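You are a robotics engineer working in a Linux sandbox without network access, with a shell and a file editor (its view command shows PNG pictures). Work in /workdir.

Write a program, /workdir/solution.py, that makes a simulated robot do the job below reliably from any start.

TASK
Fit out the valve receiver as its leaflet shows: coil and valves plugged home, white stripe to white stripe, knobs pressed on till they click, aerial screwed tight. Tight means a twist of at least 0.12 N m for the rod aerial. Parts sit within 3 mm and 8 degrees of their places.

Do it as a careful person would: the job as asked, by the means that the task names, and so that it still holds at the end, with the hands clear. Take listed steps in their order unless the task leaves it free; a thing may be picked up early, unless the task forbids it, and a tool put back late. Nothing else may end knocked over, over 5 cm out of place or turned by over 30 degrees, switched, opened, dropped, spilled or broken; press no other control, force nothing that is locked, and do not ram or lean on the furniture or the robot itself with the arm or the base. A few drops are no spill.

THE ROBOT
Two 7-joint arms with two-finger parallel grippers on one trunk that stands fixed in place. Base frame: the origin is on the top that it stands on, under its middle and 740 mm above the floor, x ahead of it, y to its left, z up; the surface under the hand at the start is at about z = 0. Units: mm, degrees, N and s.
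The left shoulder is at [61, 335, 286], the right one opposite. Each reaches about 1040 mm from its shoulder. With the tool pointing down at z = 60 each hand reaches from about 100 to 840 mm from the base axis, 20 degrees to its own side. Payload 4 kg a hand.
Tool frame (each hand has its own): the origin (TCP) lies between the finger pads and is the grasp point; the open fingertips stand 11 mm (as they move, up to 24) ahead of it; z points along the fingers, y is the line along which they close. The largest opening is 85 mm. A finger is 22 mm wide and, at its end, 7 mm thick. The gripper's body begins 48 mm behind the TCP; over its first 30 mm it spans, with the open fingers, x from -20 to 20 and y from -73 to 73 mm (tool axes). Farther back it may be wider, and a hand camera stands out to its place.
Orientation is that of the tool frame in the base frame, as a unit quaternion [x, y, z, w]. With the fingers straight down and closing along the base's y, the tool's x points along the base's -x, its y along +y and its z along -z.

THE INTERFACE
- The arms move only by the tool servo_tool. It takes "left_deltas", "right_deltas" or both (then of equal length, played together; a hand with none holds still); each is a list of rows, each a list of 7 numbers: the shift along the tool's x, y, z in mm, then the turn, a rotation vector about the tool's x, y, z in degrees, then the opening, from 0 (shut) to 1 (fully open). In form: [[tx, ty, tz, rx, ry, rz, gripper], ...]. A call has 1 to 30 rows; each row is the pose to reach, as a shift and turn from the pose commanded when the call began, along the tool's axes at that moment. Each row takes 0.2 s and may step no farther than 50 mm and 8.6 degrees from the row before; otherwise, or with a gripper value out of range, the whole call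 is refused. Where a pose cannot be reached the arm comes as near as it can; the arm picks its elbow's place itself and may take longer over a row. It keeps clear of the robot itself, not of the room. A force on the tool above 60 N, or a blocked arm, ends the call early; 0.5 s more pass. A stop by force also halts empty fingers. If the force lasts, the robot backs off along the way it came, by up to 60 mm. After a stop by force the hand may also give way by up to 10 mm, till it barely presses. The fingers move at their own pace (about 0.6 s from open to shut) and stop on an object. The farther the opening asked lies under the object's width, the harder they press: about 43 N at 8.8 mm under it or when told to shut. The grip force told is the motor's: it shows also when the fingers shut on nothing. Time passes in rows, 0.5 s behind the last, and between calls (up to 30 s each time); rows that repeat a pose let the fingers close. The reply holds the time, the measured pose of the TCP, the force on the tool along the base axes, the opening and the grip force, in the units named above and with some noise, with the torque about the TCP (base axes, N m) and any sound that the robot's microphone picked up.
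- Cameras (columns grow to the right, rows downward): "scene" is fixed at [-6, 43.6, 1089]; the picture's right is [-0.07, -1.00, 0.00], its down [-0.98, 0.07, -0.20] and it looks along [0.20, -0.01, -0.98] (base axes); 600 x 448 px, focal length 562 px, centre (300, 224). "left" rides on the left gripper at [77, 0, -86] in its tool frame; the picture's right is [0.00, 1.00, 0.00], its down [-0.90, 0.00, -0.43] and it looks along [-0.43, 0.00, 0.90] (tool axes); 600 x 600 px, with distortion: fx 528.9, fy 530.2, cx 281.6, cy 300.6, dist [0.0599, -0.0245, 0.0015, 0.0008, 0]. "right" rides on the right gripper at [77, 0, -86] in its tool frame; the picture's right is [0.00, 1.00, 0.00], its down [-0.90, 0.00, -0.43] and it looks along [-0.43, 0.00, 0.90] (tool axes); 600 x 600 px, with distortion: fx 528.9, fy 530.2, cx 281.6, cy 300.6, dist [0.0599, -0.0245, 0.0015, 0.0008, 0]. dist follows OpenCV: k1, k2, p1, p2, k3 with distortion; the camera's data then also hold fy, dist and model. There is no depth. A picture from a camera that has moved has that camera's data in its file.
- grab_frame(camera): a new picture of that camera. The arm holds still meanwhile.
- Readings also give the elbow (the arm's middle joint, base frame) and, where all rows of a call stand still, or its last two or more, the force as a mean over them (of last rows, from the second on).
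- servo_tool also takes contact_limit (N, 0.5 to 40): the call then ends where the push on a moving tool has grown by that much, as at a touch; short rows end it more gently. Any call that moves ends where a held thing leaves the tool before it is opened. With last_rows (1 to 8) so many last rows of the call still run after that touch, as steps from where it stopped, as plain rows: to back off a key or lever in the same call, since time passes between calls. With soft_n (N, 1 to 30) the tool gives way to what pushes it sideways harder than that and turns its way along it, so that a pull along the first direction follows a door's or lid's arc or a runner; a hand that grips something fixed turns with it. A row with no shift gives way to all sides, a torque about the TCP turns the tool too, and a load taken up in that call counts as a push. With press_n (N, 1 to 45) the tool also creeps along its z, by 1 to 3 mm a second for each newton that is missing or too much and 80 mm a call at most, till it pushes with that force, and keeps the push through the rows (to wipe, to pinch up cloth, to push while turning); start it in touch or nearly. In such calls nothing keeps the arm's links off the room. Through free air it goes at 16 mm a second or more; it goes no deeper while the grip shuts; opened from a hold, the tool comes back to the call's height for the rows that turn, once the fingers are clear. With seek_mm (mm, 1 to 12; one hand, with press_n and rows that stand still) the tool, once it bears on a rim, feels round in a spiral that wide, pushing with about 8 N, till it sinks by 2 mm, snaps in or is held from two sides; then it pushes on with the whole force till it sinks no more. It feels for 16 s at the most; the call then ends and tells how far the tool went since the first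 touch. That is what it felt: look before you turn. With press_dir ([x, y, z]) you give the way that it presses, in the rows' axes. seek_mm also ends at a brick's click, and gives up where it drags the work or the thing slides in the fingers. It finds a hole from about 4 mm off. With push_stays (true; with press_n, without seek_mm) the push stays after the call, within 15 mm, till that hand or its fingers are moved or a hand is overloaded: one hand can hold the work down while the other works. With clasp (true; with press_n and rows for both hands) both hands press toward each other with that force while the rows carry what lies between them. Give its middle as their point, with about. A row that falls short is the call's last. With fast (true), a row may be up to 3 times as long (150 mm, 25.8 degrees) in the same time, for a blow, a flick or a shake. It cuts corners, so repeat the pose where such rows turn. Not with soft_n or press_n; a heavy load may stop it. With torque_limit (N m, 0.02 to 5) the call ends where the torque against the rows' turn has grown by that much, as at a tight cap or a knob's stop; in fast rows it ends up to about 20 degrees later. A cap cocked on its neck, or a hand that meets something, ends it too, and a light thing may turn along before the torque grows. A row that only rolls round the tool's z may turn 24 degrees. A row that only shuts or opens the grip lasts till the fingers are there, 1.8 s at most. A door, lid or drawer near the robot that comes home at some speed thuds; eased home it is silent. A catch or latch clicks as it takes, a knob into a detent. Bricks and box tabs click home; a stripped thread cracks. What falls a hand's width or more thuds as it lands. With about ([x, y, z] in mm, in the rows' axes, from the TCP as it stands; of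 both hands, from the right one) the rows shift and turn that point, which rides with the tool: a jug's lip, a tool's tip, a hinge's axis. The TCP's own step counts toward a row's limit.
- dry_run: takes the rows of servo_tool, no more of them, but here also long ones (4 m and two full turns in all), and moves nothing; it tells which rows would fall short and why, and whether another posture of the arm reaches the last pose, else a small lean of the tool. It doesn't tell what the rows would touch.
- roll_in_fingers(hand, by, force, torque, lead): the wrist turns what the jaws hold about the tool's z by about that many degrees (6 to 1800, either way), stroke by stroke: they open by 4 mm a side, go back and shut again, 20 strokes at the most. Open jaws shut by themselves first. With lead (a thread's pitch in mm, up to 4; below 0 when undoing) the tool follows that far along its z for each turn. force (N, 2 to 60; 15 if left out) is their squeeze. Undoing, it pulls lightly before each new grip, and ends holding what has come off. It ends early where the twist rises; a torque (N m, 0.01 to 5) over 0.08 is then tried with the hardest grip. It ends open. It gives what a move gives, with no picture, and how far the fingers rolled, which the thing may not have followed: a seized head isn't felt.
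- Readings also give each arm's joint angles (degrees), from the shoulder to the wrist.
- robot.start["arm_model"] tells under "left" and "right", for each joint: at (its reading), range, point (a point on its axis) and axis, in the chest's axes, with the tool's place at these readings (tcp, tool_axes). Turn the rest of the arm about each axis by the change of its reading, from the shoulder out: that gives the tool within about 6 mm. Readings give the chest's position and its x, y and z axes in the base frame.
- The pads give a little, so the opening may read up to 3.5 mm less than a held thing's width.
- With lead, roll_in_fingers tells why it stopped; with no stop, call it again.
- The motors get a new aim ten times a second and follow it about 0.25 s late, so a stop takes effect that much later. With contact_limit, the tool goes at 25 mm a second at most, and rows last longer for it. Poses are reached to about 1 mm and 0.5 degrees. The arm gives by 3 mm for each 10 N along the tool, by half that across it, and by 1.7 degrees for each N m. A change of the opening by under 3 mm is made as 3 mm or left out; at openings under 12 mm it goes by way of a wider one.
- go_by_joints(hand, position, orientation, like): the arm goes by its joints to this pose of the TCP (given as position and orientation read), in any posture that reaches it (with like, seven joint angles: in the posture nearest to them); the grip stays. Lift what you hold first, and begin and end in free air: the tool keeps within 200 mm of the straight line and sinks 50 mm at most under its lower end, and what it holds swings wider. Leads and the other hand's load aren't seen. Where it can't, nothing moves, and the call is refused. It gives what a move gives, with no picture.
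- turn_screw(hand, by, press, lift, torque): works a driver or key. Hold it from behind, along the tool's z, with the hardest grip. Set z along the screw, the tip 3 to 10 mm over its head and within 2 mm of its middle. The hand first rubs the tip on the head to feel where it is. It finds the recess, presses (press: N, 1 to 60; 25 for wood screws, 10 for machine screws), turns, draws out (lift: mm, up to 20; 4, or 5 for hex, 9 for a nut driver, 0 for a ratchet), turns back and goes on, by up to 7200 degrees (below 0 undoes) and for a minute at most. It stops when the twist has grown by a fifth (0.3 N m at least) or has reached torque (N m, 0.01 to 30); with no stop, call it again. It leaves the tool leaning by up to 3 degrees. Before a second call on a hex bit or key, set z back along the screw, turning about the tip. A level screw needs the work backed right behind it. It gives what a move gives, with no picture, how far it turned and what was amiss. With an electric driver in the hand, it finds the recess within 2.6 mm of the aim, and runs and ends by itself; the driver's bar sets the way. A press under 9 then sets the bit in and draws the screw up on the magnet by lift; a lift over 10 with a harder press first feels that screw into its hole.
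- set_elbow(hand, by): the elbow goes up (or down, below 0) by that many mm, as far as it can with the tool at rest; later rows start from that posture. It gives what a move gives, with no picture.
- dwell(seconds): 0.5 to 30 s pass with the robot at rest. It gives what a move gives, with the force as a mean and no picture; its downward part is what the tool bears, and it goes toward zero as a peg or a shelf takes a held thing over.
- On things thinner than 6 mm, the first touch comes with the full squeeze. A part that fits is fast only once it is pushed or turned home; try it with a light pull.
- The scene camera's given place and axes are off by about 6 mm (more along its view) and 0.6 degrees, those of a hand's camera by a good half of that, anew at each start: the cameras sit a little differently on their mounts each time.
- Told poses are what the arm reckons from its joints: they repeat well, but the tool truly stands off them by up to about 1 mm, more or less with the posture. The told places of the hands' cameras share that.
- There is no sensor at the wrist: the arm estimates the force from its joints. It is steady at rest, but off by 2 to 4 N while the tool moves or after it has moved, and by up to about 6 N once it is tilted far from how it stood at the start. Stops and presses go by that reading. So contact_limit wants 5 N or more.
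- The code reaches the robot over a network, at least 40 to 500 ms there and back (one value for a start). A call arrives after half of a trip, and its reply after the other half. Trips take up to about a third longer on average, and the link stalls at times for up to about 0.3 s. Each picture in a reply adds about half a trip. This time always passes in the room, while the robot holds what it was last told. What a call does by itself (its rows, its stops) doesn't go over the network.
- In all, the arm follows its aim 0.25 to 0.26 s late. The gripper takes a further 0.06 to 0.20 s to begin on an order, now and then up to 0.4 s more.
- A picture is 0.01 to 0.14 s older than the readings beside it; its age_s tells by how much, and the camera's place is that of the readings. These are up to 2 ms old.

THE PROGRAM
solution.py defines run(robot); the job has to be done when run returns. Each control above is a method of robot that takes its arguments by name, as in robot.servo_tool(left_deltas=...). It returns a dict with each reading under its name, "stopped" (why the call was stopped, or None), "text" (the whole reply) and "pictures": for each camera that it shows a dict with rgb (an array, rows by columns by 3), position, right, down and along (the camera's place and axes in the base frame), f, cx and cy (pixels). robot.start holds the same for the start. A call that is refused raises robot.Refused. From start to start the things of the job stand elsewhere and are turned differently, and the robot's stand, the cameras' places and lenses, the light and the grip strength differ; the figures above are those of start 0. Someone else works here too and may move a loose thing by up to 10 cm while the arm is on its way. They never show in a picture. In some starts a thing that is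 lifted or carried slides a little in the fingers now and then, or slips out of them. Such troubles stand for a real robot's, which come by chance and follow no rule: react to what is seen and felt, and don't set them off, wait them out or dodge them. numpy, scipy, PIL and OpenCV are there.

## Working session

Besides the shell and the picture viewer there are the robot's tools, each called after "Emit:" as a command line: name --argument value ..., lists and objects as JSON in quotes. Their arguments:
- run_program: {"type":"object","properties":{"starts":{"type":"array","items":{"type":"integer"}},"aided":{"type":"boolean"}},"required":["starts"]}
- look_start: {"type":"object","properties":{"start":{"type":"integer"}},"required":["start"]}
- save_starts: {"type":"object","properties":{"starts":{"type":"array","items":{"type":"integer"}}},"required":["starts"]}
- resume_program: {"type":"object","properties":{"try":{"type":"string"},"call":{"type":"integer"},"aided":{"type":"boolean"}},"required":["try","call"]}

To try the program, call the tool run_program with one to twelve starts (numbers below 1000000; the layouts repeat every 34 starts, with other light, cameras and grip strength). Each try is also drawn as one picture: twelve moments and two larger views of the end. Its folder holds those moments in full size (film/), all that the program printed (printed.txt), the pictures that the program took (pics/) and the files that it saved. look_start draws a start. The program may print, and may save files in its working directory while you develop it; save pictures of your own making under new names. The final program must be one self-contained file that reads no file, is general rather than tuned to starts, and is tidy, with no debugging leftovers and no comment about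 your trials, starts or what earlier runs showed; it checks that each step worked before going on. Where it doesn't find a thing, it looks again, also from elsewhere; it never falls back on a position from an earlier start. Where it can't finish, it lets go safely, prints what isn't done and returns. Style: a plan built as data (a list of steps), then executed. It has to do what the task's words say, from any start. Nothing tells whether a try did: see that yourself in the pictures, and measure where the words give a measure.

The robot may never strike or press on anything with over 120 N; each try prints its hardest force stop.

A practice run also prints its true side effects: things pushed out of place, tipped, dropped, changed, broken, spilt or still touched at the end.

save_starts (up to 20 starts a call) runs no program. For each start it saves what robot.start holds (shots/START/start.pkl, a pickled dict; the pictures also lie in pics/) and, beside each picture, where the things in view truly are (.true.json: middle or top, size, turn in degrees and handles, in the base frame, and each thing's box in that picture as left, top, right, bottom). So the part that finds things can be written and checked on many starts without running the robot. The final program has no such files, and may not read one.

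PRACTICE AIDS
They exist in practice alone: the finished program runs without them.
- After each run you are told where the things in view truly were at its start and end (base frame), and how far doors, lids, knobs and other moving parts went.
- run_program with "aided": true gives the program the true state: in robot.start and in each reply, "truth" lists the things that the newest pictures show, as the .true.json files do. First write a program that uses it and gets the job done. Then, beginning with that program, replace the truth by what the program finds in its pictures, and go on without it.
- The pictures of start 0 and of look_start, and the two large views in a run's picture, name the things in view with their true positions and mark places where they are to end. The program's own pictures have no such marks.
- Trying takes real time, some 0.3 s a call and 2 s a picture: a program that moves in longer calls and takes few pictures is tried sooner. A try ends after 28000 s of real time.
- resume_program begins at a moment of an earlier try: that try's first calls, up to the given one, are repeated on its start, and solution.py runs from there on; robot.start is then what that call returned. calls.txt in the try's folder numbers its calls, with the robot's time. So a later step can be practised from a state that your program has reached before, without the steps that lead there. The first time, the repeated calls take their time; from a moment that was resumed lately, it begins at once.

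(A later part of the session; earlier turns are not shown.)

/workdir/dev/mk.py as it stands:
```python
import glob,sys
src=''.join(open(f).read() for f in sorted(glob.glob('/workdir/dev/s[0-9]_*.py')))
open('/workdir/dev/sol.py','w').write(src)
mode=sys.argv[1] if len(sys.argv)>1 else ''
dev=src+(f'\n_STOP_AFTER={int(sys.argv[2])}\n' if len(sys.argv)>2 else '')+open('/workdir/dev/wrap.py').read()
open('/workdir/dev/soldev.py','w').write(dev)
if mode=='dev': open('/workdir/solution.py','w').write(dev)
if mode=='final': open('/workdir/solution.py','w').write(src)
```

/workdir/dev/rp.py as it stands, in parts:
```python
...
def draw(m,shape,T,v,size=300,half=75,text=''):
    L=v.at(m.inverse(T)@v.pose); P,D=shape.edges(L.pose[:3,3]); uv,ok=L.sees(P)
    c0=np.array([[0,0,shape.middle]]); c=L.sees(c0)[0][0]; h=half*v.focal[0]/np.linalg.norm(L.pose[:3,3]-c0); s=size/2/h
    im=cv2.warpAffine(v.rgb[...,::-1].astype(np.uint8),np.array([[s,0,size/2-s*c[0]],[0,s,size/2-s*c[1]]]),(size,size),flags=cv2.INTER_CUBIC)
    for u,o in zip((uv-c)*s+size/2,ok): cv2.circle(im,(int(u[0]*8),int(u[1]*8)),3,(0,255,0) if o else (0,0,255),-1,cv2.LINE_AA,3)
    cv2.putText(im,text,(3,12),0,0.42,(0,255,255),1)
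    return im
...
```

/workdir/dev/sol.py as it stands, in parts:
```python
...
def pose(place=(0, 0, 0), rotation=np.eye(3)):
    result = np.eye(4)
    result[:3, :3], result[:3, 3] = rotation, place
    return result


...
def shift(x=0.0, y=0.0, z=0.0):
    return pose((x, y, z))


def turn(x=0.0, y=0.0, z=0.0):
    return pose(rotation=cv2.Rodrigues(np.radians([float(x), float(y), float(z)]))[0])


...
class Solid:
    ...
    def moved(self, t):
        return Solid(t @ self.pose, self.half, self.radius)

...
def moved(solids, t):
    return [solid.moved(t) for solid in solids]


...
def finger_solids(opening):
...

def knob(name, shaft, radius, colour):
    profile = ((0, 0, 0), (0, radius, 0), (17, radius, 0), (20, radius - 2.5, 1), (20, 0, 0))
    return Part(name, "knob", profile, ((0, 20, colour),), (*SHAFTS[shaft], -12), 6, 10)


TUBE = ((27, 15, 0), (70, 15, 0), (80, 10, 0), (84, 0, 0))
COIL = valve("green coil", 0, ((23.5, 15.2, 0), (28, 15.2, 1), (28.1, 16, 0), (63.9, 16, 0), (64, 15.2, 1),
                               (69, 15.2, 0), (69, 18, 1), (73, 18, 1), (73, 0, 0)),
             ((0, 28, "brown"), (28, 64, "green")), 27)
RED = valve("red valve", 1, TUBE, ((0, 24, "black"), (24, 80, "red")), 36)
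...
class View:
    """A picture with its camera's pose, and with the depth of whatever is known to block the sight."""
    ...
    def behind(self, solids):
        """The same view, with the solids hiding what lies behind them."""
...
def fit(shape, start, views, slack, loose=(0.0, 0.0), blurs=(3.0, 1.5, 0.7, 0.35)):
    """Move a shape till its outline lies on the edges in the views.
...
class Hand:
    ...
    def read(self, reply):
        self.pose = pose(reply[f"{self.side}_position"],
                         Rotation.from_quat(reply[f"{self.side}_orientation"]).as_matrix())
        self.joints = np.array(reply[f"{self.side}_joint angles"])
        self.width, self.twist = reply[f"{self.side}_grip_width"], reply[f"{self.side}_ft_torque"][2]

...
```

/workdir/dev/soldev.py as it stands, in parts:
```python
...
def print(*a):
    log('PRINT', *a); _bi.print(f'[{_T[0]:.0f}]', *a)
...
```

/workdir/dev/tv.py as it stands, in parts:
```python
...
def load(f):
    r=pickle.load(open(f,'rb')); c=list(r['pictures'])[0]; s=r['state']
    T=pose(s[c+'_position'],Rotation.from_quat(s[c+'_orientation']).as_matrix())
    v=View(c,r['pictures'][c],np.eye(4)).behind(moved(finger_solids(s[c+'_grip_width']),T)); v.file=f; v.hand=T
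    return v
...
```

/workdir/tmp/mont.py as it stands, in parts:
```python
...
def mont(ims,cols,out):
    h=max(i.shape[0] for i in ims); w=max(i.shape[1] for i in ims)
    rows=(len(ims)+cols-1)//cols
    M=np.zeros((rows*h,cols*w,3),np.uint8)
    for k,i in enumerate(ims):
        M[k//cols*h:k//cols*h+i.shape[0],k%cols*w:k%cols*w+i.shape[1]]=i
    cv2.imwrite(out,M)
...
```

```bash
cd /workdir && cat dev/lay.py | head -40; cat tmp/t12.py; cat tmp/mont.py; cat dev/show.py; ls runs/01[1-5]*/ | head -80
```

```text
import json,glob,numpy as np,pickle
SHORT={'receiver cabinet':'cab','green coil':'coil','red valve':'red','gold valve':'gold','silver valve':'silver','clear valve':'clear','small cream knob':'cream','large orange knob':'orange','rod aerial':'aerial','valve receiver leaflet':'leaf','beige work board':'board'}
def layout(s):
    d={}
    for f in glob.glob(f'/workdir/shots/{s}/pics/*.true.json'):
        for t in json.load(open(f))['things']: d[SHORT.get(t['name'],t['name'])]=t
    return d
if __name__=='__main__':
    for s in range(34):
        d=layout(s); o=f'{s:2d} '
        for k in ['cab','aerial','coil','red','gold','silver','clear','cream','orange']:
            t=d.get(k)
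            if not t: o+=f'{k}:?  '; continue
            c=t['centre']; o+=f"{k[:3]}({c[0]:.0f},{c[1]:.0f}"+(f",{c[2]:.0f}|{t['yaw']:.0f},{t['tilt']}" if k not in('aerial','cream','orange') else '')+') '
        print(o)
import sys; sys.path.insert(0,'dev')
from rp import *
import sol as m
D=pickle.load(open('tmp/fits18.pkl','rb'))
def V(d):
    v=m.View.__new__(m.View); v.__dict__.update(d); v.rgb=v.rgb.astype(np.float32); v.blocked=v.blocked.astype(np.float32); v.tones=v.tones_of(v.rgb); return v
P={p.name:p for p in m.PARTS}
def get(n): 
    d=[d for d in D if d[0]==n][-1]; return P[d[2]],d[4],[V(v) for v in d[6]]
if __name__=='__main__':
    ims=[]
    for a in sys.argv[1:]:
        n,k=map(int,a.split('.')); p,T,vs=get(n); ims.append(draw(m,p,T,vs[k],450,max(30,p.length*.68),a))
    mont(ims,4,'tmp/a.png')
import cv2,sys,numpy as np
def mont(ims,cols,out):
    h=max(i.shape[0] for i in ims); w=max(i.shape[1] for i in ims)
    rows=(len(ims)+cols-1)//cols
    M=np.zeros((rows*h,cols*w,3),np.uint8)
    for k,i in enumerate(ims):
        M[k//cols*h:k//cols*h+i.shape[0],k%cols*w:k%cols*w+i.shape[1]]=i
    cv2.imwrite(out,M)
if __name__=='__main__':
    out=sys.argv[1]; cols=int(sys.argv[2])
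    mont([cv2.imread(f) for f in sys.argv[3:]],cols,out)
import sys,glob,pickle,cv2,os
sys.path.insert(0,'/workdir/tmp')
from mont import mont
def show(files,cols=4,out='/workdir/tmp/a.png',scale=0.75):
    ims=[]
    for f in files:
        if f.endswith('.png'): im=cv2.imread(f)
        else:
            r=pickle.load(open(f,'rb')); im=list(r['pictures'].values())[0]['rgb'][...,::-1].copy()
        im=cv2.resize(im,None,fx=scale,fy=scale,interpolation=cv2.INTER_AREA)
        cv2.putText(im,os.path.basename(f)[:22],(3,14),0,0.5,(0,255,255),1); ims.append(im)
    mont(ims,cols,out)
if __name__=='__main__': show(sys.argv[3:],int(sys.argv[1]),scale=float(sys.argv[2]))
runs/011_start4/:
calls.txt
film
film.png
pics
printed.txt
snap00_right_aer.pkl
snap01_right_aer.pkl
snap02_right_aer.pkl
snap03_right_aer.pkl
snap04_right_aer.pkl
snap05_right_aer.pkl
snap06_left_aer.pkl
snap07_right_aer.pkl
snap08_left_aer.pkl
snap09_left_aer.pkl
snap10_left_aer.pkl
snap11_left_aer.pkl
snap12_left_aer.pkl
snap13_left_aer.pkl
snap14_left_aer.pkl
snap15_left_aer.pkl
solution.py

runs/012_start4/:
calls.txt
film
film.png
pics
printed.txt
snap00_left_aer.pkl
snap01_left_aer.pkl
snap02_left_aer.pkl
snap03_left_aer.pkl
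solution.py

runs/013_start4/:
calls.txt
film
film.png
pics
printed.txt
solution.py

runs/014_start4/:
calls.txt
film
film.png
pics
printed.txt
snap00_right_.pkl
solution.py

runs/015_start4/:
calls.txt
film
film.png
pics
printed.txt
solution.py
```

```bash
cd /workdir && python dev/show.py 3 0.7 runs/009_start4/pics/125_left.png runs/009_start4/pics/127_left.png runs/009_start4/pics/148_left.png runs/009_start4/pics/151_left.png runs/009_start4/pics/120_right.png runs/009_start4/pics/134_right.png; ls -la tmp/*.png | tail -5
```

```text
-rw-r--r-- 1 agent agent  844552 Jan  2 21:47 tmp/b.png
-rw-r--r-- 1 agent agent 1846578 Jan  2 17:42 tmp/c.png
-rw-r--r-- 1 agent agent 3851750 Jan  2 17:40 tmp/m0.png
-rw-r--r-- 1 agent agent 3832716 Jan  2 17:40 tmp/m1.png
-rw-r--r-- 1 agent agent 3237306 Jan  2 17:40 tmp/m2.png
```

View /workdir/tmp/a.png

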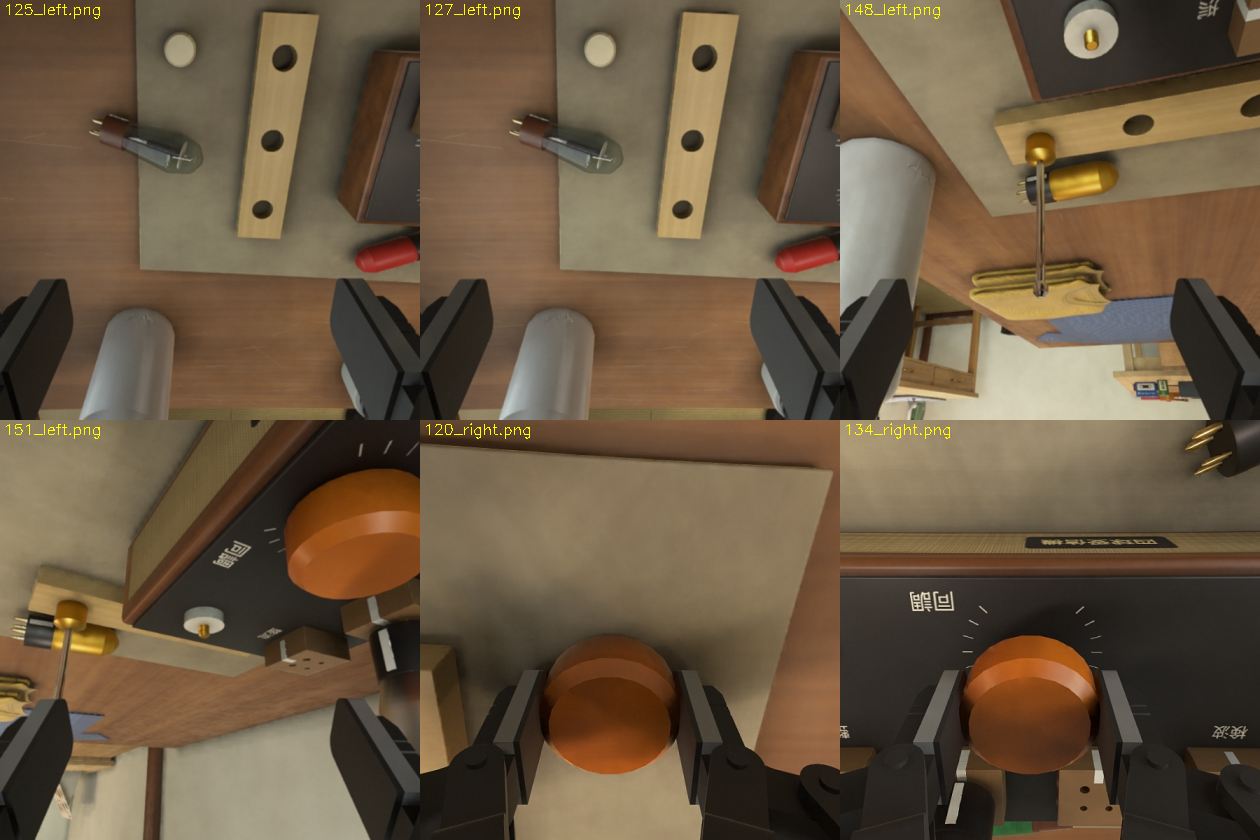

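```bash
cd /workdir && cat runs/011_start4/printed.txt | cut -c1-200; cat runs/012_start4/printed.txt | cut -c1-200; sed -n '/^def run/,$p' runs/011_start4/solution.py | cut -c1-200
```

```text
plan [ 15.2   0.2   0.  107.7   0.   72.  -15.2]
go left [350. 250. 300.] err [-0.4  0.2  0.1] [0.1 0.1 0.2] J [8.4, 0.3, -7.0, 107.6, 0.2, 71.9, -15.3] F [1.5, -0.2, 1.3] w 85.1 0.0 t 9.2 
plan [ 7.60e+00 -6.60e+00  0.00e+00  1.28e+02  1.00e-01  6.86e+01  4.00e-01]
go right [ 224.5 -307.   235. ] err [-0.3 -0.4 -0.2] [ 0.2 -0.1 -0.1] J [6.6, -6.5, -0.8, 128.0, -0.2, 68.7, 0.8] F [2.7, 0.3, 0.3] w 85.1 0.1 t 17.2 
raw right [ 224.2 -306.6  235.2] err [0. 0. 0.] [0. 0. 0.] J [6.6, -6.5, -0.8, 128.0, -0.2, 68.7, 0.8] F [2.8, 0.2, 0.3] w 30.4 0.1 t 18.4 
   | ["right joints allow a turn about the tool's z of: [180.0, -180.0]"]
mv right [ 224.5 -307.   180. ] err [0.5 0.8 0.5] [-0.2 -0.  -0. ] J [6.6, -0.3, -1.1, 135.3, 0.3, 55.0, 0.1] F [0.9, -0.3, 0.9] w 30.4 0.1 t 19.6 
mv right [ 224.5 -307.   125. ] err [-0.9 -0.1 -0.6] [-0.2  0.1 -0. ] J [6.8, 8.2, -1.2, 141.5, 0.6, 40.1, -0.5] F [0.6, 0.3, 1.4] w 30.4 0.0 t 21.3 
mv right [ 224.5 -307.   125. ] err [ 0.9 -0.5  0.5] [ 0.  -0.2  0.1] J [6.6, 8.9, -1.2, 141.1, 0.3, 40.2, 0.0] F [0.4, 0.3, 0.8] w 30.4 0.0 t 22.3 
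raw right [ 225.2 -306.4  124.3] err [0. 0. 0.] [0. 0. 0.] J [6.6, 8.9, -1.2, 141.2, 0.3, 40.1, 0.0] F [0.4, 0.3, 0.8] w 7.0 41.4 t 23.6 
   | ["right joints allow a turn about the tool's z of: [270.0, -290.0]"]
mv right [ 224.5 -307.   145. ] err [-0.5  0.4 -0.7] [-0.2  0.3  0.1] J [6.6, 4.5, -1.3, 139.5, 0.5, 45.7, -0.3] F [1.7, 0.0, -1.5] w 7.0 40.8 t 25.4 
mv right [ 224.5 -307.   245. ] err [0.3 0.5 0.6] [ 0.2  0.  -0.1] J [6.1, -7.3, -0.9, 126.6, -0.3, 70.7, 1.2] F [1.8, -0.2, -1.5] w 7.0 41.4 t 26.6 
plan [ 30.1   7.5   0.  117.1  -1.9  65.2  -9.1]
plan [ 39.7  23.    0.  110.6 -49.8  43.3 -76.5]
      rel [  0.45   0.75 113.36] [1.3, 0.2, 1.0] [-0.25, 0.19, -0.15] -9.5 7.0 34.8 []
      rel [ -0.65   0.39 105.36] [0.7, 0.4, 2.0] [-0.16, -0.04, -0.07] -9.4 7.0 36.9 []
      rel [3.8000e-01 5.0000e-02 1.0526e+02] [0.5, 0.6, 1.6] [-0.22, -0.07, -0.03] -9.3 25.0 38.2 []
      rel [  0.31  -0.55 103.16] [-0.3, 0.5, 1.7] [-0.24, -0.07, -0.01] -13.1 25.0 40.6 []
      rel [ 2.0000e-02 -7.7000e-01  1.0146e+02] [0.4, -1.0, 1.0] [0.27, 0.17, -0.02] -14.5 13.1 72.5 ['fingers rolled: 360.0', 'strokes: 4']
      rel [  0.26  -1.46 100.26] [1.6, -0.5, 0.4] [-0.04, 0.25, 0.0] -14.3 13.1 104.8 ['fingers rolled: 360.0', 'strokes: 4']
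      rel [-0.25 -1.39 98.66] [1.3, 0.2, 0.5] [-0.07, 0.29, -0.02] -13.3 12.8 139.2 ['fingers rolled: 360.0', 'strokes: 4']
      rel [ 0.33 -1.05 96.86] [0.6, 0.5, 1.1] [-0.07, 0.24, -0.12] -13.4 12.8 172.7 ['fingers rolled: 360.0', 'strokes: 4']
      rel [ 0.77 -1.72 94.96] [0.7, 0.4, 0.2] [-0.14, 0.04, -0.07] -13.0 12.8 204.6 ['fingers rolled: 360.0', 'strokes: 4']
      rel [-4.000e-02 -1.670e+00  9.356e+01] [1.4, -0.1, 0.9] [0.05, 0.11, 0.15] -13.8 12.8 236.5 ['fingers rolled: 360.0', 'strokes: 4']
{'stopped': None, 't': 236.5, 'fingers rolled': 360.0, 'strokes': 4, 'pictures': {}}
      rel [ 0.7  -2.43 92.06] [0.9, -0.3, 0.3] [0.02, 0.13, 0.01] -15.0 12.8 290.6 ['fingers rolled: 360.0', 'strokes: 7']
{'stopped': None, 't': 290.6, 'fingers rolled': 360.0, 'strokes': 7, 'pictures': {}}
      rel [-0.17 -1.27 90.06] [1.1, -0.3, 0.7] [-0.08, 0.11, 0.12] -14.7 12.8 344.5 ['fingers rolled: 360.0', 'strokes: 7']
{'stopped': None, 't': 344.5, 'fingers rolled': 360.0, 'strokes': 7, 'pictures': {}}
      rel [ 0.83 -1.22 90.96] [1.6, 0.6, 0.6] [-0.07, 0.1, -0.11] -13.7 12.8 379.4 ['fingers rolled: 360.0', 'strokes: 4']
{'stopped': None, 't': 379.4, 'fingers rolled': 360.0, 'strokes': 4, 'pictures': {}}
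def run(robot):
    b=Bot(robot)
    h='right'
    b.go('left',down([350,250,300],0))
    A=np.array([224.5,-307,25.])
    def tilted(p,yaw,th):
        u=np.array([math.cos(math.radians(yaw)),math.sin(math.radians(yaw)),0])
        return pose(p,axes(-u*math.sin(math.radians(th))-np.array([0,0,math.cos(math.radians(th))]),u))
    P=tilted(A+[0,0,100],8,10)
    b.go(h,shift(z=110)@P); b.jaw(h,30); b.snap(h,'aer'); b.move(h,shift(z=55)@P); b.snap(h,'aer')
    b.move(h,P,step=15,hold=1); b.move(h,P,hold=1); b.snap(h,'aer'); b.jaw(h,0); b.snap(h,'aer')
    b.move(h,shift(z=20)@P,step=5);b.move(h,shift(z=120)@P); b.snap(h,'aer')
    S=C@shift(124,-41,-9)
    def rel(): 
        E=inv(S)@b.T(h); print('      rel',np.round(E[:3,3],2),b.last[h+'_force'],b.last[h+'_ft_torque'],b.last[h+'_joint angles'][6],b.last[h+'_grip_width'],b.last['t'],[l[:400] for l in b.last['text
    b.rep=lambda *a:None; b.extra=lambda:None
    G=tilted(S[:3,3]+[0,0,100],20,10)
    b.go(h,shift(z=40)@G); b.snap(h,'aer')
    b.go('left',look(S[:3,3]+[0,0,25],[-0.3,-1,-0.6],250,[0,0,-1]))
    b.move(h,shift(z=14)@G,hold=1);b.move(h,shift(z=13)@G,hold=1); rel(); b.snap('left','aer');b.snap(h,'aer')
    b.move(h,shift(z=-2)@G,step=2,contact_limit=5); rel(); b.snap('left','aer')
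    b.jaw(h,25); rel(); b.snap('left','aer')
    V=down(S[:3,3]+[0,0,104],20)
    b.move(h,V,hold=1); b.move(h,V,hold=1); rel(); b.snap('left','aer')
    for k in range(5):
        b.last=robot.roll_in_fingers(hand=h,by=360,force=30,torque=0.17,lead=1.0); rel(); b.snap('left','aer')
    b.move(h,shift(z=60)@V,g=0.3)
```

```bash
cd /workdir && python - <<'E'
import re
p='dev/s3_things.py'; s=open(p).read()
s=s.replace("(28.1, 16, 0), (63.9, 16, 0), (64, 15.2, 1),","(28.1, 16, 0), (61.4, 16, 0), (61.5, 15.2, 1),").replace('(28, 64, "green")','(28, 61.5, "green")')
s=s.replace('''def knob(name, shaft, radius, colour):
    profile = ((0, 0, 0), (0, radius, 0), (17, radius, 0), (20, radius - 2.5, 1), (20, 0, 0))''','''def knob(name, shaft, radius, colour):
    profile = ((0, 0, 0), (0, radius, 0), (16, radius, 0), (20, 0.85 * radius, 1), (20, 0, 0))''')
open(p,'w').write(s)
E
python dev/mk.py
cat > tmp/t13.py <<'E'
import sys; sys.path.insert(0,'dev')
from rp import *
import sol as m
np.set_printoptions(suppress=True,precision=1)
from scipy.spatial.transform import Rotation
def snap(f):
    r=pickle.load(open(f,'rb')); c,p=list(r['pictures'].items())[0]; v=m.View(c,p,np.eye(4))
    for h in ('left','right'):
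        T=m.pose(r[h+'_position'],Rotation.from_quat(r[h+'_orientation']).as_matrix()); v=v.behind(m.moved(m.finger_solids(r[h+'_grip_width']),T))
    return v,r
C=m.shift(328.8,-68.4,89)@m.turn(z=-93.5)
if __name__=='__main__':
    ims=[]
    for f,part,T in [('runs/009_start4/snap08_left_aer.pkl',m.AERIAL,m.shift(224,-307.5,25.5)),
        ('runs/011_start4/snap15_left_aer.pkl',m.AERIAL,C@m.shift(124,-41,-8)),('runs/011_start4/snap00_right_aer.pkl',m.AERIAL,m.shift(224,-307.5,25.5)),
        ('runs/009_start4/snap09_left_stud.pkl',m.ORANGE_KNOB,C@m.shift(30,-37,-12)),('runs/009_start4/snap01_right_knob.pkl',m.ORANGE_KNOB,m.shift(393,-395,9)),('runs/009_start4/snap00_right_knob.pkl',m.ORANGE_KNOB,m.shift(393,-395,9))]:
        v,r=snap(f); F=m.fit(part,T,[v],(3,3,3,2,2,0)); print(f,F.support,F.pose[:3,3],F.pose[:3,2]*100)
        ims.append(draw(m,part,F.pose,v,560,part.length*.56+(18 if part.kind=='knob' else 0)))
    mont(ims,3,'tmp/a.png')
E
python tmp/t13.py
```

```text
Traceback (most recent call last):
  File "/workdir/tmp/t13.py", line 17, in <module>
    v,r=snap(f); F=m.fit(part,T,[v],(3,3,3,2,2,0)); print(f,F.support,F.pose[:3,3],F.pose[:3,2]*100)
        ~~~~^^^
  File "/workdir/tmp/t13.py", line 9, in snap
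    T=m.pose(r[h+'_position'],Rotation.from_quat(r[h+'_orientation']).as_matrix()); v=v.behind(m.moved(m.finger_solids(r[h+'_grip_width']),T))
             ~^^^^^^^^^^^^^^^
KeyError: 'left_position'
```

View /workdir/tmp/a.png

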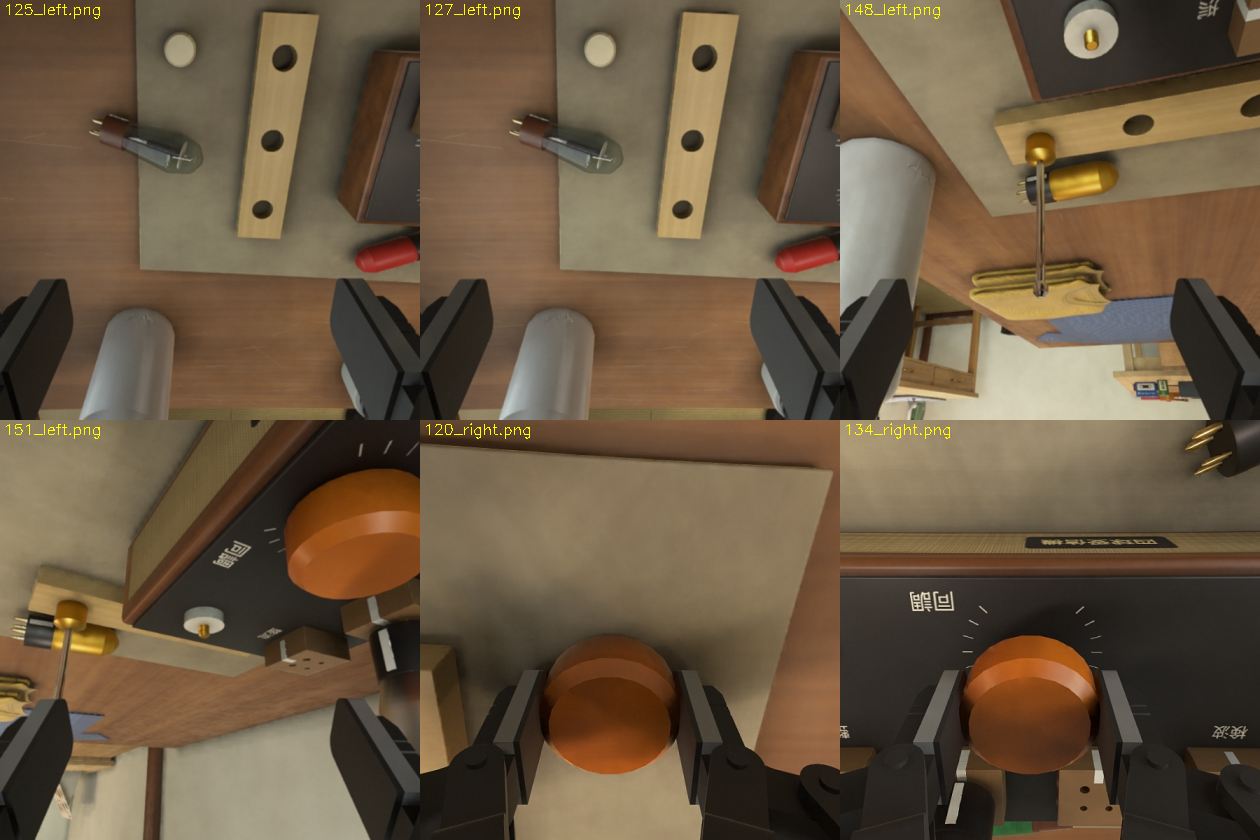

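```bash
cd /workdir && python - <<'E'
p='tmp/t13.py'; s=open(p).read()
s=s.replace("    for h in ('left','right'):\n        T=m.pose(r[h+'_position'],Rotation.from_quat(r[h+'_orientation']).as_matrix()); v=v.behind(m.moved(m.finger_solids(r[h+'_grip_width']),T))\n","")
open(p,'w').write(s)
E
python tmp/t13.py && python -c "
import cv2; a=cv2.imread('/workdir/tmp/a.png'); print(a.shape)"
```

```text
runs/009_start4/snap08_left_aer.pkl 0.49399537571764357 [ 223.5 -312.3   24.5] [  0.2   0.4 100. ]
runs/011_start4/snap15_left_aer.pkl 0.5690828754856341 [ 279.6 -192.6   80.7] [  0.4  -0.1 100. ]
runs/011_start4/snap00_right_aer.pkl 0.508392302511897 [ 222.7 -306.1   22.8] [  0.2   0.9 100. ]
runs/009_start4/snap09_left_stud.pkl 0.6597864566087762 [292.1 -98.   76.7] [  1.2  -0.6 100. ]
runs/009_start4/snap01_right_knob.pkl 0.6573494776035445 [ 391.6 -393.     6.6] [ -2.4   0.1 100. ]
runs/009_start4/snap00_right_knob.pkl 0.5695434814646002 [ 391.9 -392.5    6.4] [ -2.2  -0.1 100. ]
(1120, 1680, 3)
```

View /workdir/tmp/a.png

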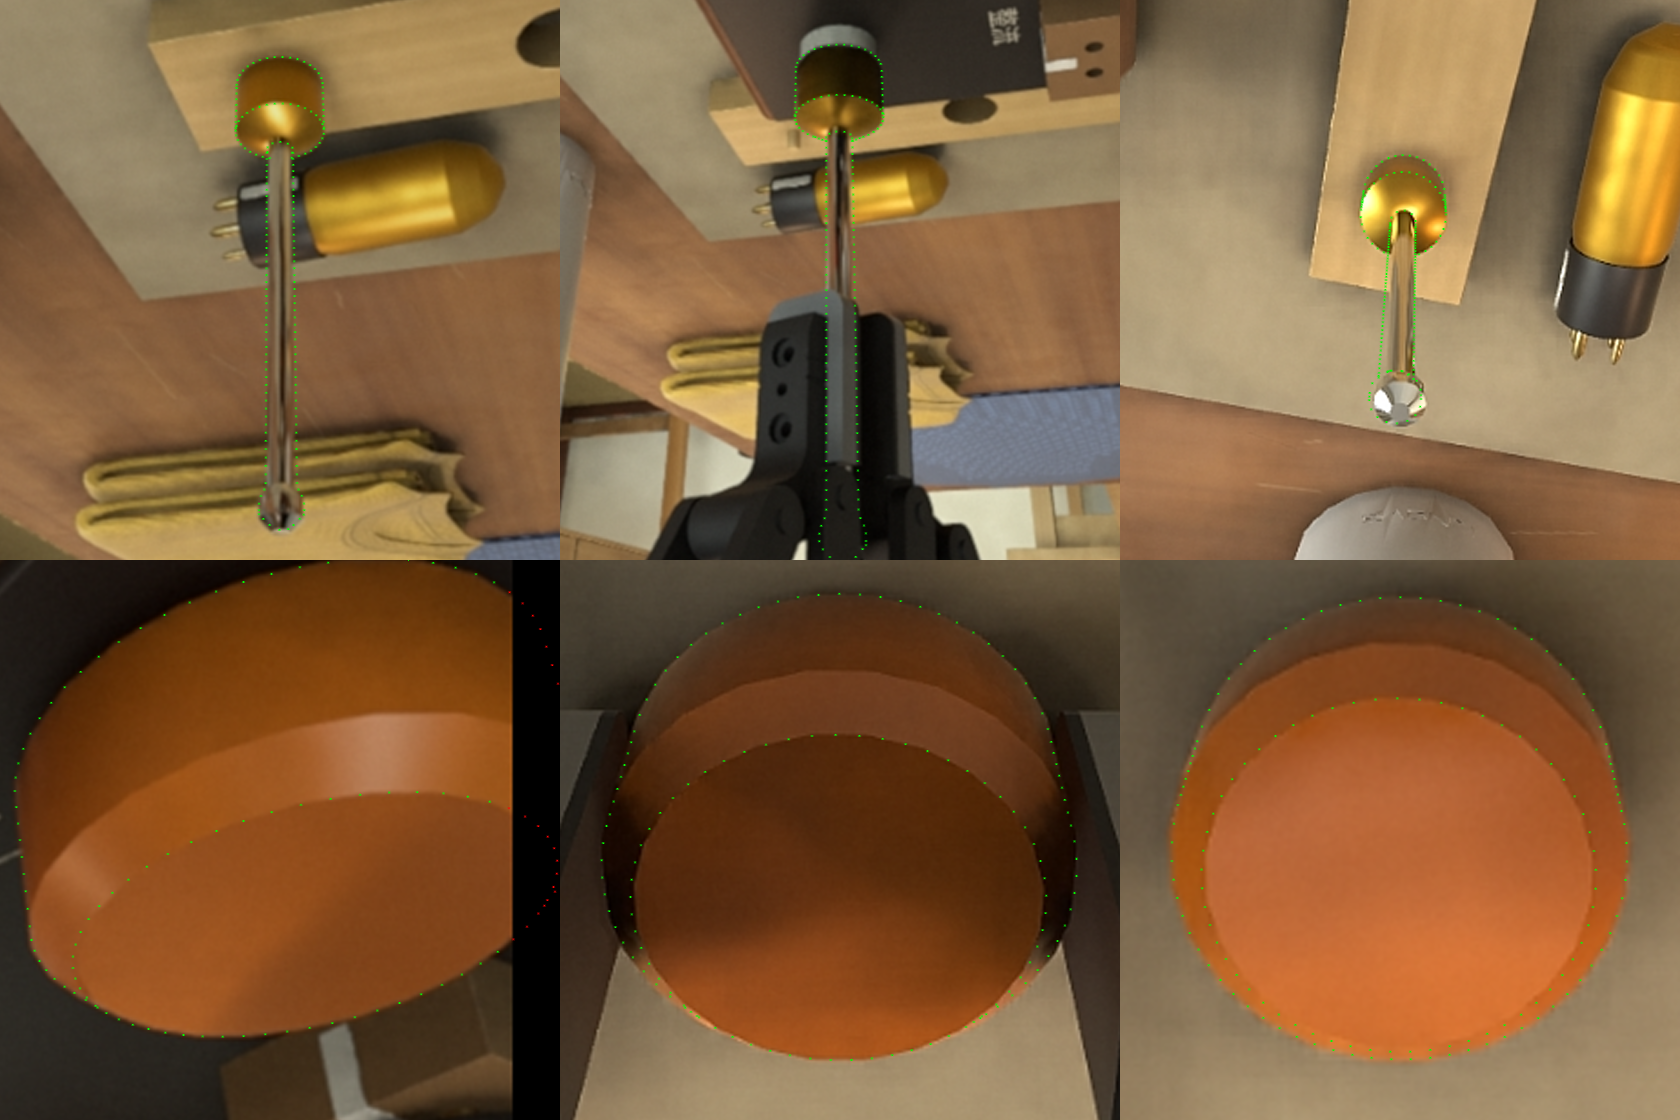

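```bash
cd /workdir && cat > tmp/t14.py <<'E'
import sys; sys.path.insert(0,'tmp'); sys.path.insert(0,'dev')
from t13 import *
import dataclasses, t12
def opt(part,make,x,cases,steps=(0.5,0.2)):
    def score(x):
        p=dataclasses.replace(part,profile=make(*x)); return np.mean([m.fit(p,T,vs,(3,3,3,2,2,0),(1,0.2) if len(vs)>1 else (0,0),(2,1,0.5,0.3)).support for T,vs in cases])
    x=np.array(x,float); best=score(x); print(best)
    for st in steps:
        imp=True
        while imp:
            imp=False
            for k in range(len(x)):
                for s in (st,-st):
                    y=x.copy(); y[k]+=s; v=score(y)
                    if v>best+0.001: best,x,imp=v,y,True; break
        print(part.name,best,x)
A=m.shift(223.5,-307,25)
cases=[(A,[snap(f)[0]]) for f in ['runs/009_start4/snap08_left_aer.pkl','runs/011_start4/snap00_right_aer.pkl','runs/011_start4/snap01_right_aer.pkl']]+[(C@m.shift(124,-41,-8),[snap('runs/011_start4/snap15_left_aer.pkl')[0]])]
cases.append((A,[c[1][0] for c in cases[:3]]))
opt(m.AERIAL,lambda R,h,h2,r,b0,b1,b2,rb,rt:((0,0,0),(0,R,0),(h,R,1),(h2,r,1),(b0,r,0),(b1,rb,0),(b2,rb,0),(125,rt,0),(125,0,0)),(12,16,22,2.7,116,119,122,4.5,2),cases)
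K=m.shift(392,-393,8)
cases=[(K,[snap(f)[0] for f in ['runs/009_start4/snap00_right_knob.pkl','runs/009_start4/snap01_right_knob.pkl']]),(C@m.shift(30,-37,-12),[snap('runs/009_start4/snap09_left_stud.pkl')[0]])]
opt(m.ORANGE_KNOB,lambda h,r,R:((0,0,0),(0,R,0),(h,R,1),(20,r,1),(20,0,0)),(16,19.5,23),cases)
cases=[t12.get(n)[1:] for n in (326,333,335)]
opt(m.CREAM_KNOB,lambda h,r,R:((0,0,0),(0,R,0),(h,R,1),(20,r,1),(20,0,0)),(16,12,14),cases)
E
python tmp/t14.py
```

```text
0.6226436197597708
rod aerial 0.6300417490133464 [ 11.5  16.   22.    2.7 116.  119.  122.    4.5   1.5]
rod aerial 0.6558194106825014 [ 11.7  15.8  21.8   2.7 115.8 119.2 122.    4.9   1.5]
0.6091049818325169
orange knob 0.7023322201992697 [16. 19. 23.]
orange knob 0.7085743358553249 [15.8 19.  23. ]
0.5164113660826984
cream knob 0.5227676568034778 [16.5 12.  14. ]
cream knob 0.5227676568034778 [16.5 12.  14. ]
```

```bash
cd /workdir && for n in 013 014 015; do sed -n '/^def run/,$p' runs/${n}_start4/solution.py | cut -c1-190 | grep -v "E=inv(S)"; cut -c1-170 runs/${n}_start4/printed.txt; done
```

```text
def run(robot):
    b=Bot(robot); h='right'
    S=C@shift(124,-41,-9)
    def rel(tag='',look=False):
        if look: y=[(t['yaw'],t['centre'][2]) for t in robot.grab_frame(camera='left')['truth'] if 'aerial' in t['name']]
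        print(tag,np.round(E[:3,3],1),b.last[h+'_force'],b.last[h+'_ft_torque'],b.last[h+'_joint angles'][6],b.last[h+'_grip_width'],b.last[h+'_gripper_force'],y,[l[:200] for l in b.last['te
    b.rep=lambda *a:None; b.extra=lambda:None
    V=down(S[:3,3]+[0,0,98],-40)
    b.move(h,V,g=0.2,hold=1); b.move(h,V,hold=1); rel('at',True)
    def tw(a,g,n=5,**k): b.raw(h,[[0,0,0,0,0,a*(i+1)/n,g] for i in range(n)]+[[0,0,0,0,0,a,g]]*3,**k)
    for k in range(3): tw(15,0.2); rel('free+')
    for k in range(3): tw(-15,0.2); rel('free-')
    tw(-90,0.2); tw(15,0.2); rel('free+')
    for rep in range(3):
        b.jaw(h,0); rel('shut',True)
        for k in range(10): tw(15,0); rel('grip+',True)
        b.jaw(h,17); rel('open',True); tw(-165,0.2,n=8); tw(15,0.2); rel('free+')
at [-0.1 -0.2 98. ] [1.7, -0.8, 0.0] [0.22, 0.28, 0.02] -74.6 16.6 0.0 [(102.0, 143.0)] []
free+ [-0.  -0.2 97.8] [0.6, -0.1, -0.3] [-0.08, 0.17, -0.02] -89.2 16.6 0.0  []
free+ [-0.6 -0.2 98.2] [0.2, 0.3, 0.7] [-0.08, 0.14, 0.01] -103.4 16.6 0.0  []
free+ [-0.6 -0.2 98. ] [0.9, 0.2, 0.7] [0.01, 0.23, 0.06] -118.4 16.6 0.1  []
free- [-0.3 -0.1 98.1] [0.9, 0.7, 0.5] [-0.22, 0.19, -0.11] -103.5 16.6 0.0  []
free- [-0.5 -0.3 98. ] [1.5, -0.5, 0.0] [-0.06, 0.18, -0.08] -88.8 16.6 0.0  []
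free- [-0.2  0.2 98. ] [0.6, -0.5, 0.4] [0.01, -0.01, -0.04] -73.8 16.6 0.1  []
free+ [-0.2  0.7 98.2] [1.7, -0.4, 0.0] [-0.05, 0.31, -0.01] -18.5 16.6 0.0  []
shut [-0.7  0.1 98. ] [0.4, 1.2, 0.4] [0.04, 0.43, 0.0] -18.5 6.7 41.6 [(102.0, 143.0)] []
grip+ [-0.4  0.2 98. ] [0.8, -0.1, 0.9] [-0.01, 0.12, 0.1] -30.1 6.7 41.6 [(87.0, 143.0)] []
grip+ [-0.1  0.2 98. ] [1.3, -0.9, 0.8] [0.01, 0.22, 0.02] -42.6 6.7 41.5 [(72.0, 143.0)] []
grip+ [ 0.4  0.3 97.9] [0.5, -0.7, 0.9] [0.04, 0.24, -0.02] -55.2 6.7 41.8 [(57.0, 143.0)] []
grip+ [ 0.8  0.3 97.7] [1.1, -1.8, 1.1] [0.0, 0.04, 0.14] -68.8 6.7 41.5 [(42.0, 142.0)] []
grip+ [ 1.2  0.1 97.6] [1.0, -2.6, 1.4] [-0.13, 0.23, 0.1] -82.3 6.7 41.1 [(27.0, 142.0)] []
grip+ [ 1.3 -0.2 97.8] [0.3, -5.2, -0.2] [0.02, 0.14, 0.12] -96.2 6.7 41.7 [(12.0, 142.0)] []
grip+ [ 1.5 -0.7 97.7] [0.9, -5.8, 1.3] [0.36, 0.14, 0.01] -110.6 6.7 42.2 [(-3.0, 142.0)] []
grip+ [ 1.6 -1.  97.6] [-1.1, -3.6, 0.4] [-0.06, 0.52, -0.08] -124.4 6.7 41.1 [(-18.0, 142.0)] []
grip+ [ 1.6 -1.4 97.5] [-3.7, -5.0, 1.0] [0.37, -0.14, 0.05] -138.8 6.7 41.6 [(-33.0, 142.0)] []
grip+ [ 1.5 -1.9 97.5] [-2.4, -1.8, -0.6] [-0.04, 0.34, 0.04] -153.2 6.7 41.8 [(-48.0, 142.0)] []
open [ 1.4 -1.9 97.5] [1.3, 0.5, -0.6] [0.07, 0.12, 0.01] -153.2 17.3 0.1 [(-48.0, 142.0)] []
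free+ [-0.3  0.1 98. ] [1.4, -0.6, 1.5] [0.12, 0.28, 0.11] -49.4 17.3 0.1  []
shut [-0.5  0.  98.1] [0.5, 0.6, 1.5] [0.14, 0.29, 0.09] -49.4 6.7 42.1 [(-48.0, 142.0)] []
grip+ [-0.4  0.  98. ] [0.5, -0.2, 0.6] [0.12, 0.29, 0.0] -59.7 6.7 41.6 [(-63.0, 142.0)] []
grip+ [-0.   0.1 98. ] [1.2, -0.3, 0.2] [-0.06, 0.37, -0.17] -69.0 6.7 41.2 [(-78.0, 142.0)] []
grip+ [-0.   0.  97.7] [1.4, 0.5, 1.2] [-0.06, 0.17, 0.02] -78.8 6.7 41.4 [(-93.0, 142.0)] []
grip+ [ 0.2 -0.1 97.7] [0.9, -2.2, -2.7] [-0.04, 0.29, -0.04] -88.7 6.7 41.6 [(-108.0, 142.0)] []
grip+ [ 0.4 -0.2 97.6] [0.3, -1.9, -3.1] [-0.2, 0.11, -0.07] -98.1 6.7 41.4 [(-123.0, 142.0)] []
grip+ [ 0.7 -0.3 97.7] [0.9, -2.2, -3.3] [-0.29, 0.22, -0.05] -109.0 6.7 41.5 [(-137.0, 142.0)] []
grip+ [ 0.8 -0.6 97.6] [0.3, -2.2, -2.6] [-0.08, 0.22, 0.01] -120.3 6.7 41.5 [(-153.0, 142.0)] []
grip+ [ 1.  -0.8 97.5] [-2.0, -2.4, -3.9] [-0.21, 0.22, 0.02] -132.2 6.7 41.0 [(-167.0, 142.0)] []
grip+ [ 1.2 -1.3 97.6] [-1.1, -0.7, -6.2] [-0.28, 0.4, 0.02] -145.9 6.7 41.7 [(178.0, 142.0)] []
grip+ [ 1.1 -1.6 97.5] [-2.0, -4.2, 0.8] [-0.26, 0.49, 0.14] -159.8 6.7 41.4 [(163.0, 142.0)] []
open [ 1.1 -1.7 96.1] [0.7, 0.2, 0.9] [-0.06, 0.2, 0.04] -160.2 17.3 0.0 [(163.0, 142.0)] []
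free+ [-0.2  0.  98.1] [0.9, 0.2, -0.1] [-0.03, 0.1, 0.01] -50.4 17.3 0.0  []
shut [-0.6 -0.2 97.9] [-0.1, 1.5, -0.2] [0.02, 0.17, 0.02] -50.4 7.0 40.9 [(163.0, 142.0)] []
grip+ [-0.4 -0.1 97.8] [0.3, 0.5, 0.2] [-0.13, 0.04, -0.05] -59.9 7.0 41.0 [(148.0, 142.0)] []
grip+ [-0.2 -0.1 97.8] [0.9, 0.2, 1.6] [-0.13, -0.01, -0.09] -69.8 7.0 41.3 [(133.0, 142.0)] []
grip+ [-0.  -0.2 97.7] [1.2, -0.1, 0.1] [0.14, 0.12, 0.11] -79.8 7.0 41.4 [(118.0, 142.0)] []
grip+ [ 0.1 -0.2 97.7] [2.1, -2.6, -1.7] [-0.03, 0.31, 0.01] -89.3 7.0 41.4 [(105.0, 142.0)] []
grip+ [ 0.5 -0.1 97.5] [0.7, -3.6, -2.0] [0.08, 0.26, 0.17] -98.4 7.0 41.1 [(99.0, 142.0)] []
grip+ [ 0.8 -0.3 97.4] [0.9, -2.8, -3.0] [-0.04, 0.17, 0.16] -109.7 6.7 41.3 [(99.0, 142.0)] []
grip+ [ 1.  -0.5 97.2] [0.8, -2.5, -3.3] [-0.16, -0.03, 0.15] -120.6 6.7 41.7 [(99.0, 142.0)] []
grip+ [ 1.1 -0.7 97. ] [-2.4, -1.4, -3.2] [-0.04, 0.02, 0.1] -132.8 7.0 41.8 [(99.0, 142.0)] []
grip+ [ 0.9 -1.1 96.9] [-2.4, -3.7, -0.8] [-0.11, 0.01, 0.21] -145.7 7.0 41.2 [(99.0, 142.0)] []
grip+ [ 0.5 -1.3 97. ] [-1.6, -2.2, -0.8] [-0.13, 0.0, 0.26] -158.9 7.0 41.4 [(99.0, 142.0)] []
open [ 0.9 -1.6 96. ] [0.8, -0.2, 1.5] [-0.01, 0.01, 0.11] -159.2 17.3 0.1 [(99.0, 142.0)] []
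free+ [-0.   0.1 98. ] [0.9, 0.4, 1.3] [-0.14, 0.08, -0.03] -50.2 17.3 0.0  []
def run(robot):
    b=Bot(robot); h='right'
    S=C@shift(124,-41,-9)
    def rel(tag='',look=False):
        if look: y=[(t['yaw'],t['centre'][2]) for t in robot.grab_frame(camera='left')['truth'] if 'aerial' in t['name']]
        print(tag,np.round(E[:3,3],1),b.last[h+'_ft_torque'][2],b.last[h+'_joint angles'][6],b.last[h+'_grip_width'],b.last[h+'_gripper_force'],y,[l[:300] for l in b.last['text'].split('\n')
    b.rep=lambda *a:None; b.extra=lambda:None
    def tw(a,g,n=5,**k): b.raw(h,[[0,0,0,0,0,a*(i+1)/n,g] for i in range(n)],**k)
    def avg(tag,g,n=12):
        v=[]
        for i in range(n): b.last=robot.dwell(seconds=0.5); v.append(b.last[h+'_ft_torque'][2])
        print('   avg',tag,np.round(np.mean(v),3),np.round(np.std(v),3),v)
    def at(s):
        V=down(S[:3,3]+[0,0,s],30)
        b.move(h,V,g=0.25,hold=1); b.move(h,V,hold=1)
    at(98); tw(30,.25); avg('free',.25); print(b.last['text'])
    for lim in (0.06,0.1,0.14):
        at(98); tw(60,.25,n=20,torque_limit=lim); rel(f'free {lim}')
    at(98); b.jaw(h,0); tw(30,0); avg('rod',0); rel('rod',True)
    for lim in (0.1,0.14,0.18):
        b.jaw(h,21); at(98); b.jaw(h,0); tw(60,0,n=20,torque_limit=lim); rel(f'rod {lim}',True)
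    b.jaw(h,21); at(98)
    b.last=robot.roll_in_fingers(hand=h,by=180,force=60,torque=0.13,lead=1.0); rel('roll rod',True)
    at(116); b.jaw(h,0); rel('ball',True); b.snap(h); tw(30,0); avg('ball',0); rel('ball',True)
    for k in range(3): tw(30,0); rel('ball',True)
    avg('ball',0)
    b.jaw(h,21); at(116)
    b.last=robot.roll_in_fingers(hand=h,by=180,force=60,torque=0.16,lead=1.0); rel('roll ball',True)
   avg free 0.058 0.004 [0.06, 0.06, 0.06, 0.06, 0.06, 0.06, 0.06, 0.06, 0.06, 0.05, 0.06, 0.05]
t: 342.9
left_position: [310.6, -89.9, 201.7]
left_orientation: [0.766, 0.57, -0.239, 0.178]
left_force: [1.1, 1.5, 1.1]
left_mean force: [1.13, 1.48, 1.14]
left_ft_torque: [0.19, 0.34, -0.05]
left_grip_width: 85.1
left_gripper_force: 0.0
left_joint angles: [38.2, 23.1, -1.9, 110.6, -49.1, 42.7, -77.0]
left_elbow: [193.1, 231.9, 673.1]
right_position: [280.7, -190.4, 177.2]
right_orientation: [1.0, 0.002, 0.004, -0.004]
right_force: [1.9, -0.2, 0.1]
right_mean force: [1.93, -0.04, 0.06]
right_ft_torque: [-0.08, 0.33, 0.05]
right_grip_width: 21.1
right_gripper_force: 0.1
right_joint angles: [-33.8, 27.0, -86.6, 128.1, 33.9, 54.7, -73.2]
right_elbow: [208.0, -443.1, 664.0]
chest position: [0.2, -0.0, 285.6]
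chest axes: [[1.0, 0.0, 0.0], [0.0, 1.0, 0.0], [0.0, 0.0, 1.0]]
free 0.06 [ 0.8  0.3 97.7] -0.04 -92.7 21.1 0.0  []
free 0.1 [-0.4 -0.4 97.9] 0.07 -57.6 21.1 0.1  ['stopped in row 3 (right hand): the torque grew by the amount asked; the commanded pose is now the measured one']
free 0.14 [ 0.3  0.2 97.9] 0.01 -93.1 21.1 0.0  []
   avg rod 0.008 0.009 [0.03, 0.02, 0.01, 0.01, 0.01, 0.01, 0.0, 0.0, 0.0, 0.0, 0.01, 0.0]
rod [-0.3 -0.1 97.1] 0.0 -74.2 6.7 41.3 [(99.0, 142.0)] []
rod 0.1 [-0.5 -0.4 97.3] -0.18 -54.4 7.0 41.2 [(99.0, 142.0)] ['stopped in row 2 (right hand): the torque grew by the amount asked; the commanded pose is now the measured
rod 0.14 [ 0.  -1.2 98. ] -0.27 -54.3 7.0 41.1 [(99.0, 142.0)] ['stopped in row 2 (right hand): the torque grew by the amount asked; the commanded pose is now the measure
rod 0.18 [-0.5 -0.5 97.6] -0.12 -53.3 7.0 41.0 [(99.0, 142.0)] ['stopped in row 2 (right hand): the torque grew by the amount asked; the commanded pose is now the measure
roll rod [-0.6 -0.3 97.6] 0.11 -52.6 13.4 0.0 [(102.0, 142.0)] ['fingers rolled: 0.0', 'strokes: 2', 'stopped: the twist at the wrist rose to the torque asked for']
ball [ -0.6  -0.2 116.3] -0.06 -50.9 9.3 41.2 [(102.0, 142.0)] []
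   avg ball -0.051 0.01 [-0.03, -0.04, -0.04, -0.04, -0.05, -0.05, -0.06, -0.06, -0.06, -0.06, -0.06, -0.06]
ball [ -0.2   0.6 116. ] -0.06 -69.8 9.3 42.3 [(102.0, 142.0)] []
ball [  0.6   0.7 115.9] 0.07 -87.7 9.3 41.8 [(102.0, 142.0)] []
ball [ 9.000e-01 -1.000e-01  1.158e+02] 0.08 -108.5 9.3 42.1 [(102.0, 142.0)] []
ball [  0.7  -0.7 115.4] 0.06 -133.3 9.3 41.4 [(102.0, 142.0)] []
   avg ball 0.023 0.019 [0.06, 0.05, 0.04, 0.04, 0.03, 0.02, 0.01, 0.01, 0.01, 0.01, 0.0, 0.0]
roll ball [  4.8  -3.5 117.4] -0.1 -2.0 0.0 33.9 [(99.0, 142.0)] ['fingers rolled: 140.0', 'strokes: 2', 'stopped: the grip shut on nothing']
def run(robot):
    b=Bot(robot); h='right'
    S=C@shift(124,-41,-9)
    def yaw():
        t=robot.grab_frame(camera='left')['truth']
        return [x['yaw'] for x in t if 'aerial' in x['name']][0]-[x['yaw'] for x in t if 'cabinet' in x['name']][0]
    b.rep=lambda *a:None; b.extra=lambda:None
    def tw(a,g,n=5,hold=0,**k):
        b.raw(h,[[0,0,0,0,0,a*min(1,(i+1)/n),g] for i in range(n+hold)],**k); return 'stopped in' in b.last['text']
    def at(s):
        V=down(S[:3,3]+[0,0,s],40)
        b.move(h,V,g=0.25,hold=1); b.move(h,V,hold=1)
    tz=lambda:b.last[h+'_ft_torque'][2]
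    for lim in (0.15,0.2,0.25,0.3):
        at(98); o=[]
        for k in range(5): o.append((int(tw(12,.25,4,torque_limit=lim)),tz()))
        print('free',lim,o); o=[]
        at(98)
        for k in range(5):
            b.jaw(h,0); s=tw(12,0,4,torque_limit=lim); a=tz(); b.jaw(h,15); o.append((int(s),a,tz()))
        print('rod',lim,o,yaw())
    for n in (2,5,20):
        at(98); o=[]
        for k in range(5):
            b.jaw(h,0); a0=tz(); tw(12,0,n); a=tz(); b.jaw(h,15); o.append((a0,a,tz()))
        print('plain',n,o,yaw())
free 0.15 [(0, -0.02), (0, -0.02), (0, -0.05), (0, -0.03), (0, -0.03)]
rod 0.15 [(1, -0.38, -0.18), (1, -0.27, -0.08), (1, -0.24, -0.05), (1, -0.14, -0.03), (1, -0.23, -0.1)] 193.0
free 0.2 [(0, -0.06), (0, -0.07), (0, -0.09), (0, -0.02), (0, 0.09)]
rod 0.2 [(1, -0.12, 0.03), (1, -0.07, 0.07), (1, -0.12, 0.01), (1, -0.19, -0.03), (1, -0.24, -0.04)] 195.0
free 0.25 [(0, -0.15), (0, -0.1), (0, 0.01), (0, -0.09), (0, -0.04)]
rod 0.25 [(1, -0.09, 0.01), (0, 0.12, 0.0), (1, -0.14, 0.0), (1, -0.19, -0.04), (0, -0.01, -0.14)] 193.0
free 0.3 [(0, -0.1), (0, 0.13), (0, -0.03), (0, 0.04), (0, 0.03)]
rod 0.3 [(1, -0.11, 0.03), (0, 0.13, -0.01), (1, 0.0, 0.07), (0, 0.07, -0.02), (0, 0.11, -0.09)] 193.0
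plain 2 [(-0.14, 0.21, -0.05), (-0.05, 0.26, 0.0), (-0.01, 0.17, -0.02), (-0.02, 0.2, 0.02), (0.0, 0.04, -0.1)] 193.0
plain 5 [(0.06, 0.26, 0.08), (0.09, 0.12, 0.0), (0.01, 0.11, -0.08), (-0.08, 0.18, 0.01), (0.0, 0.13, -0.22)] 193.0
plain 20 [(0.03, 0.26, 0.07), (0.11, 0.1, -0.05), (-0.04, 0.07, -0.03), (0.03, 0.23, 0.01), (0.0, 0.13, -0.09)] 193.0
```

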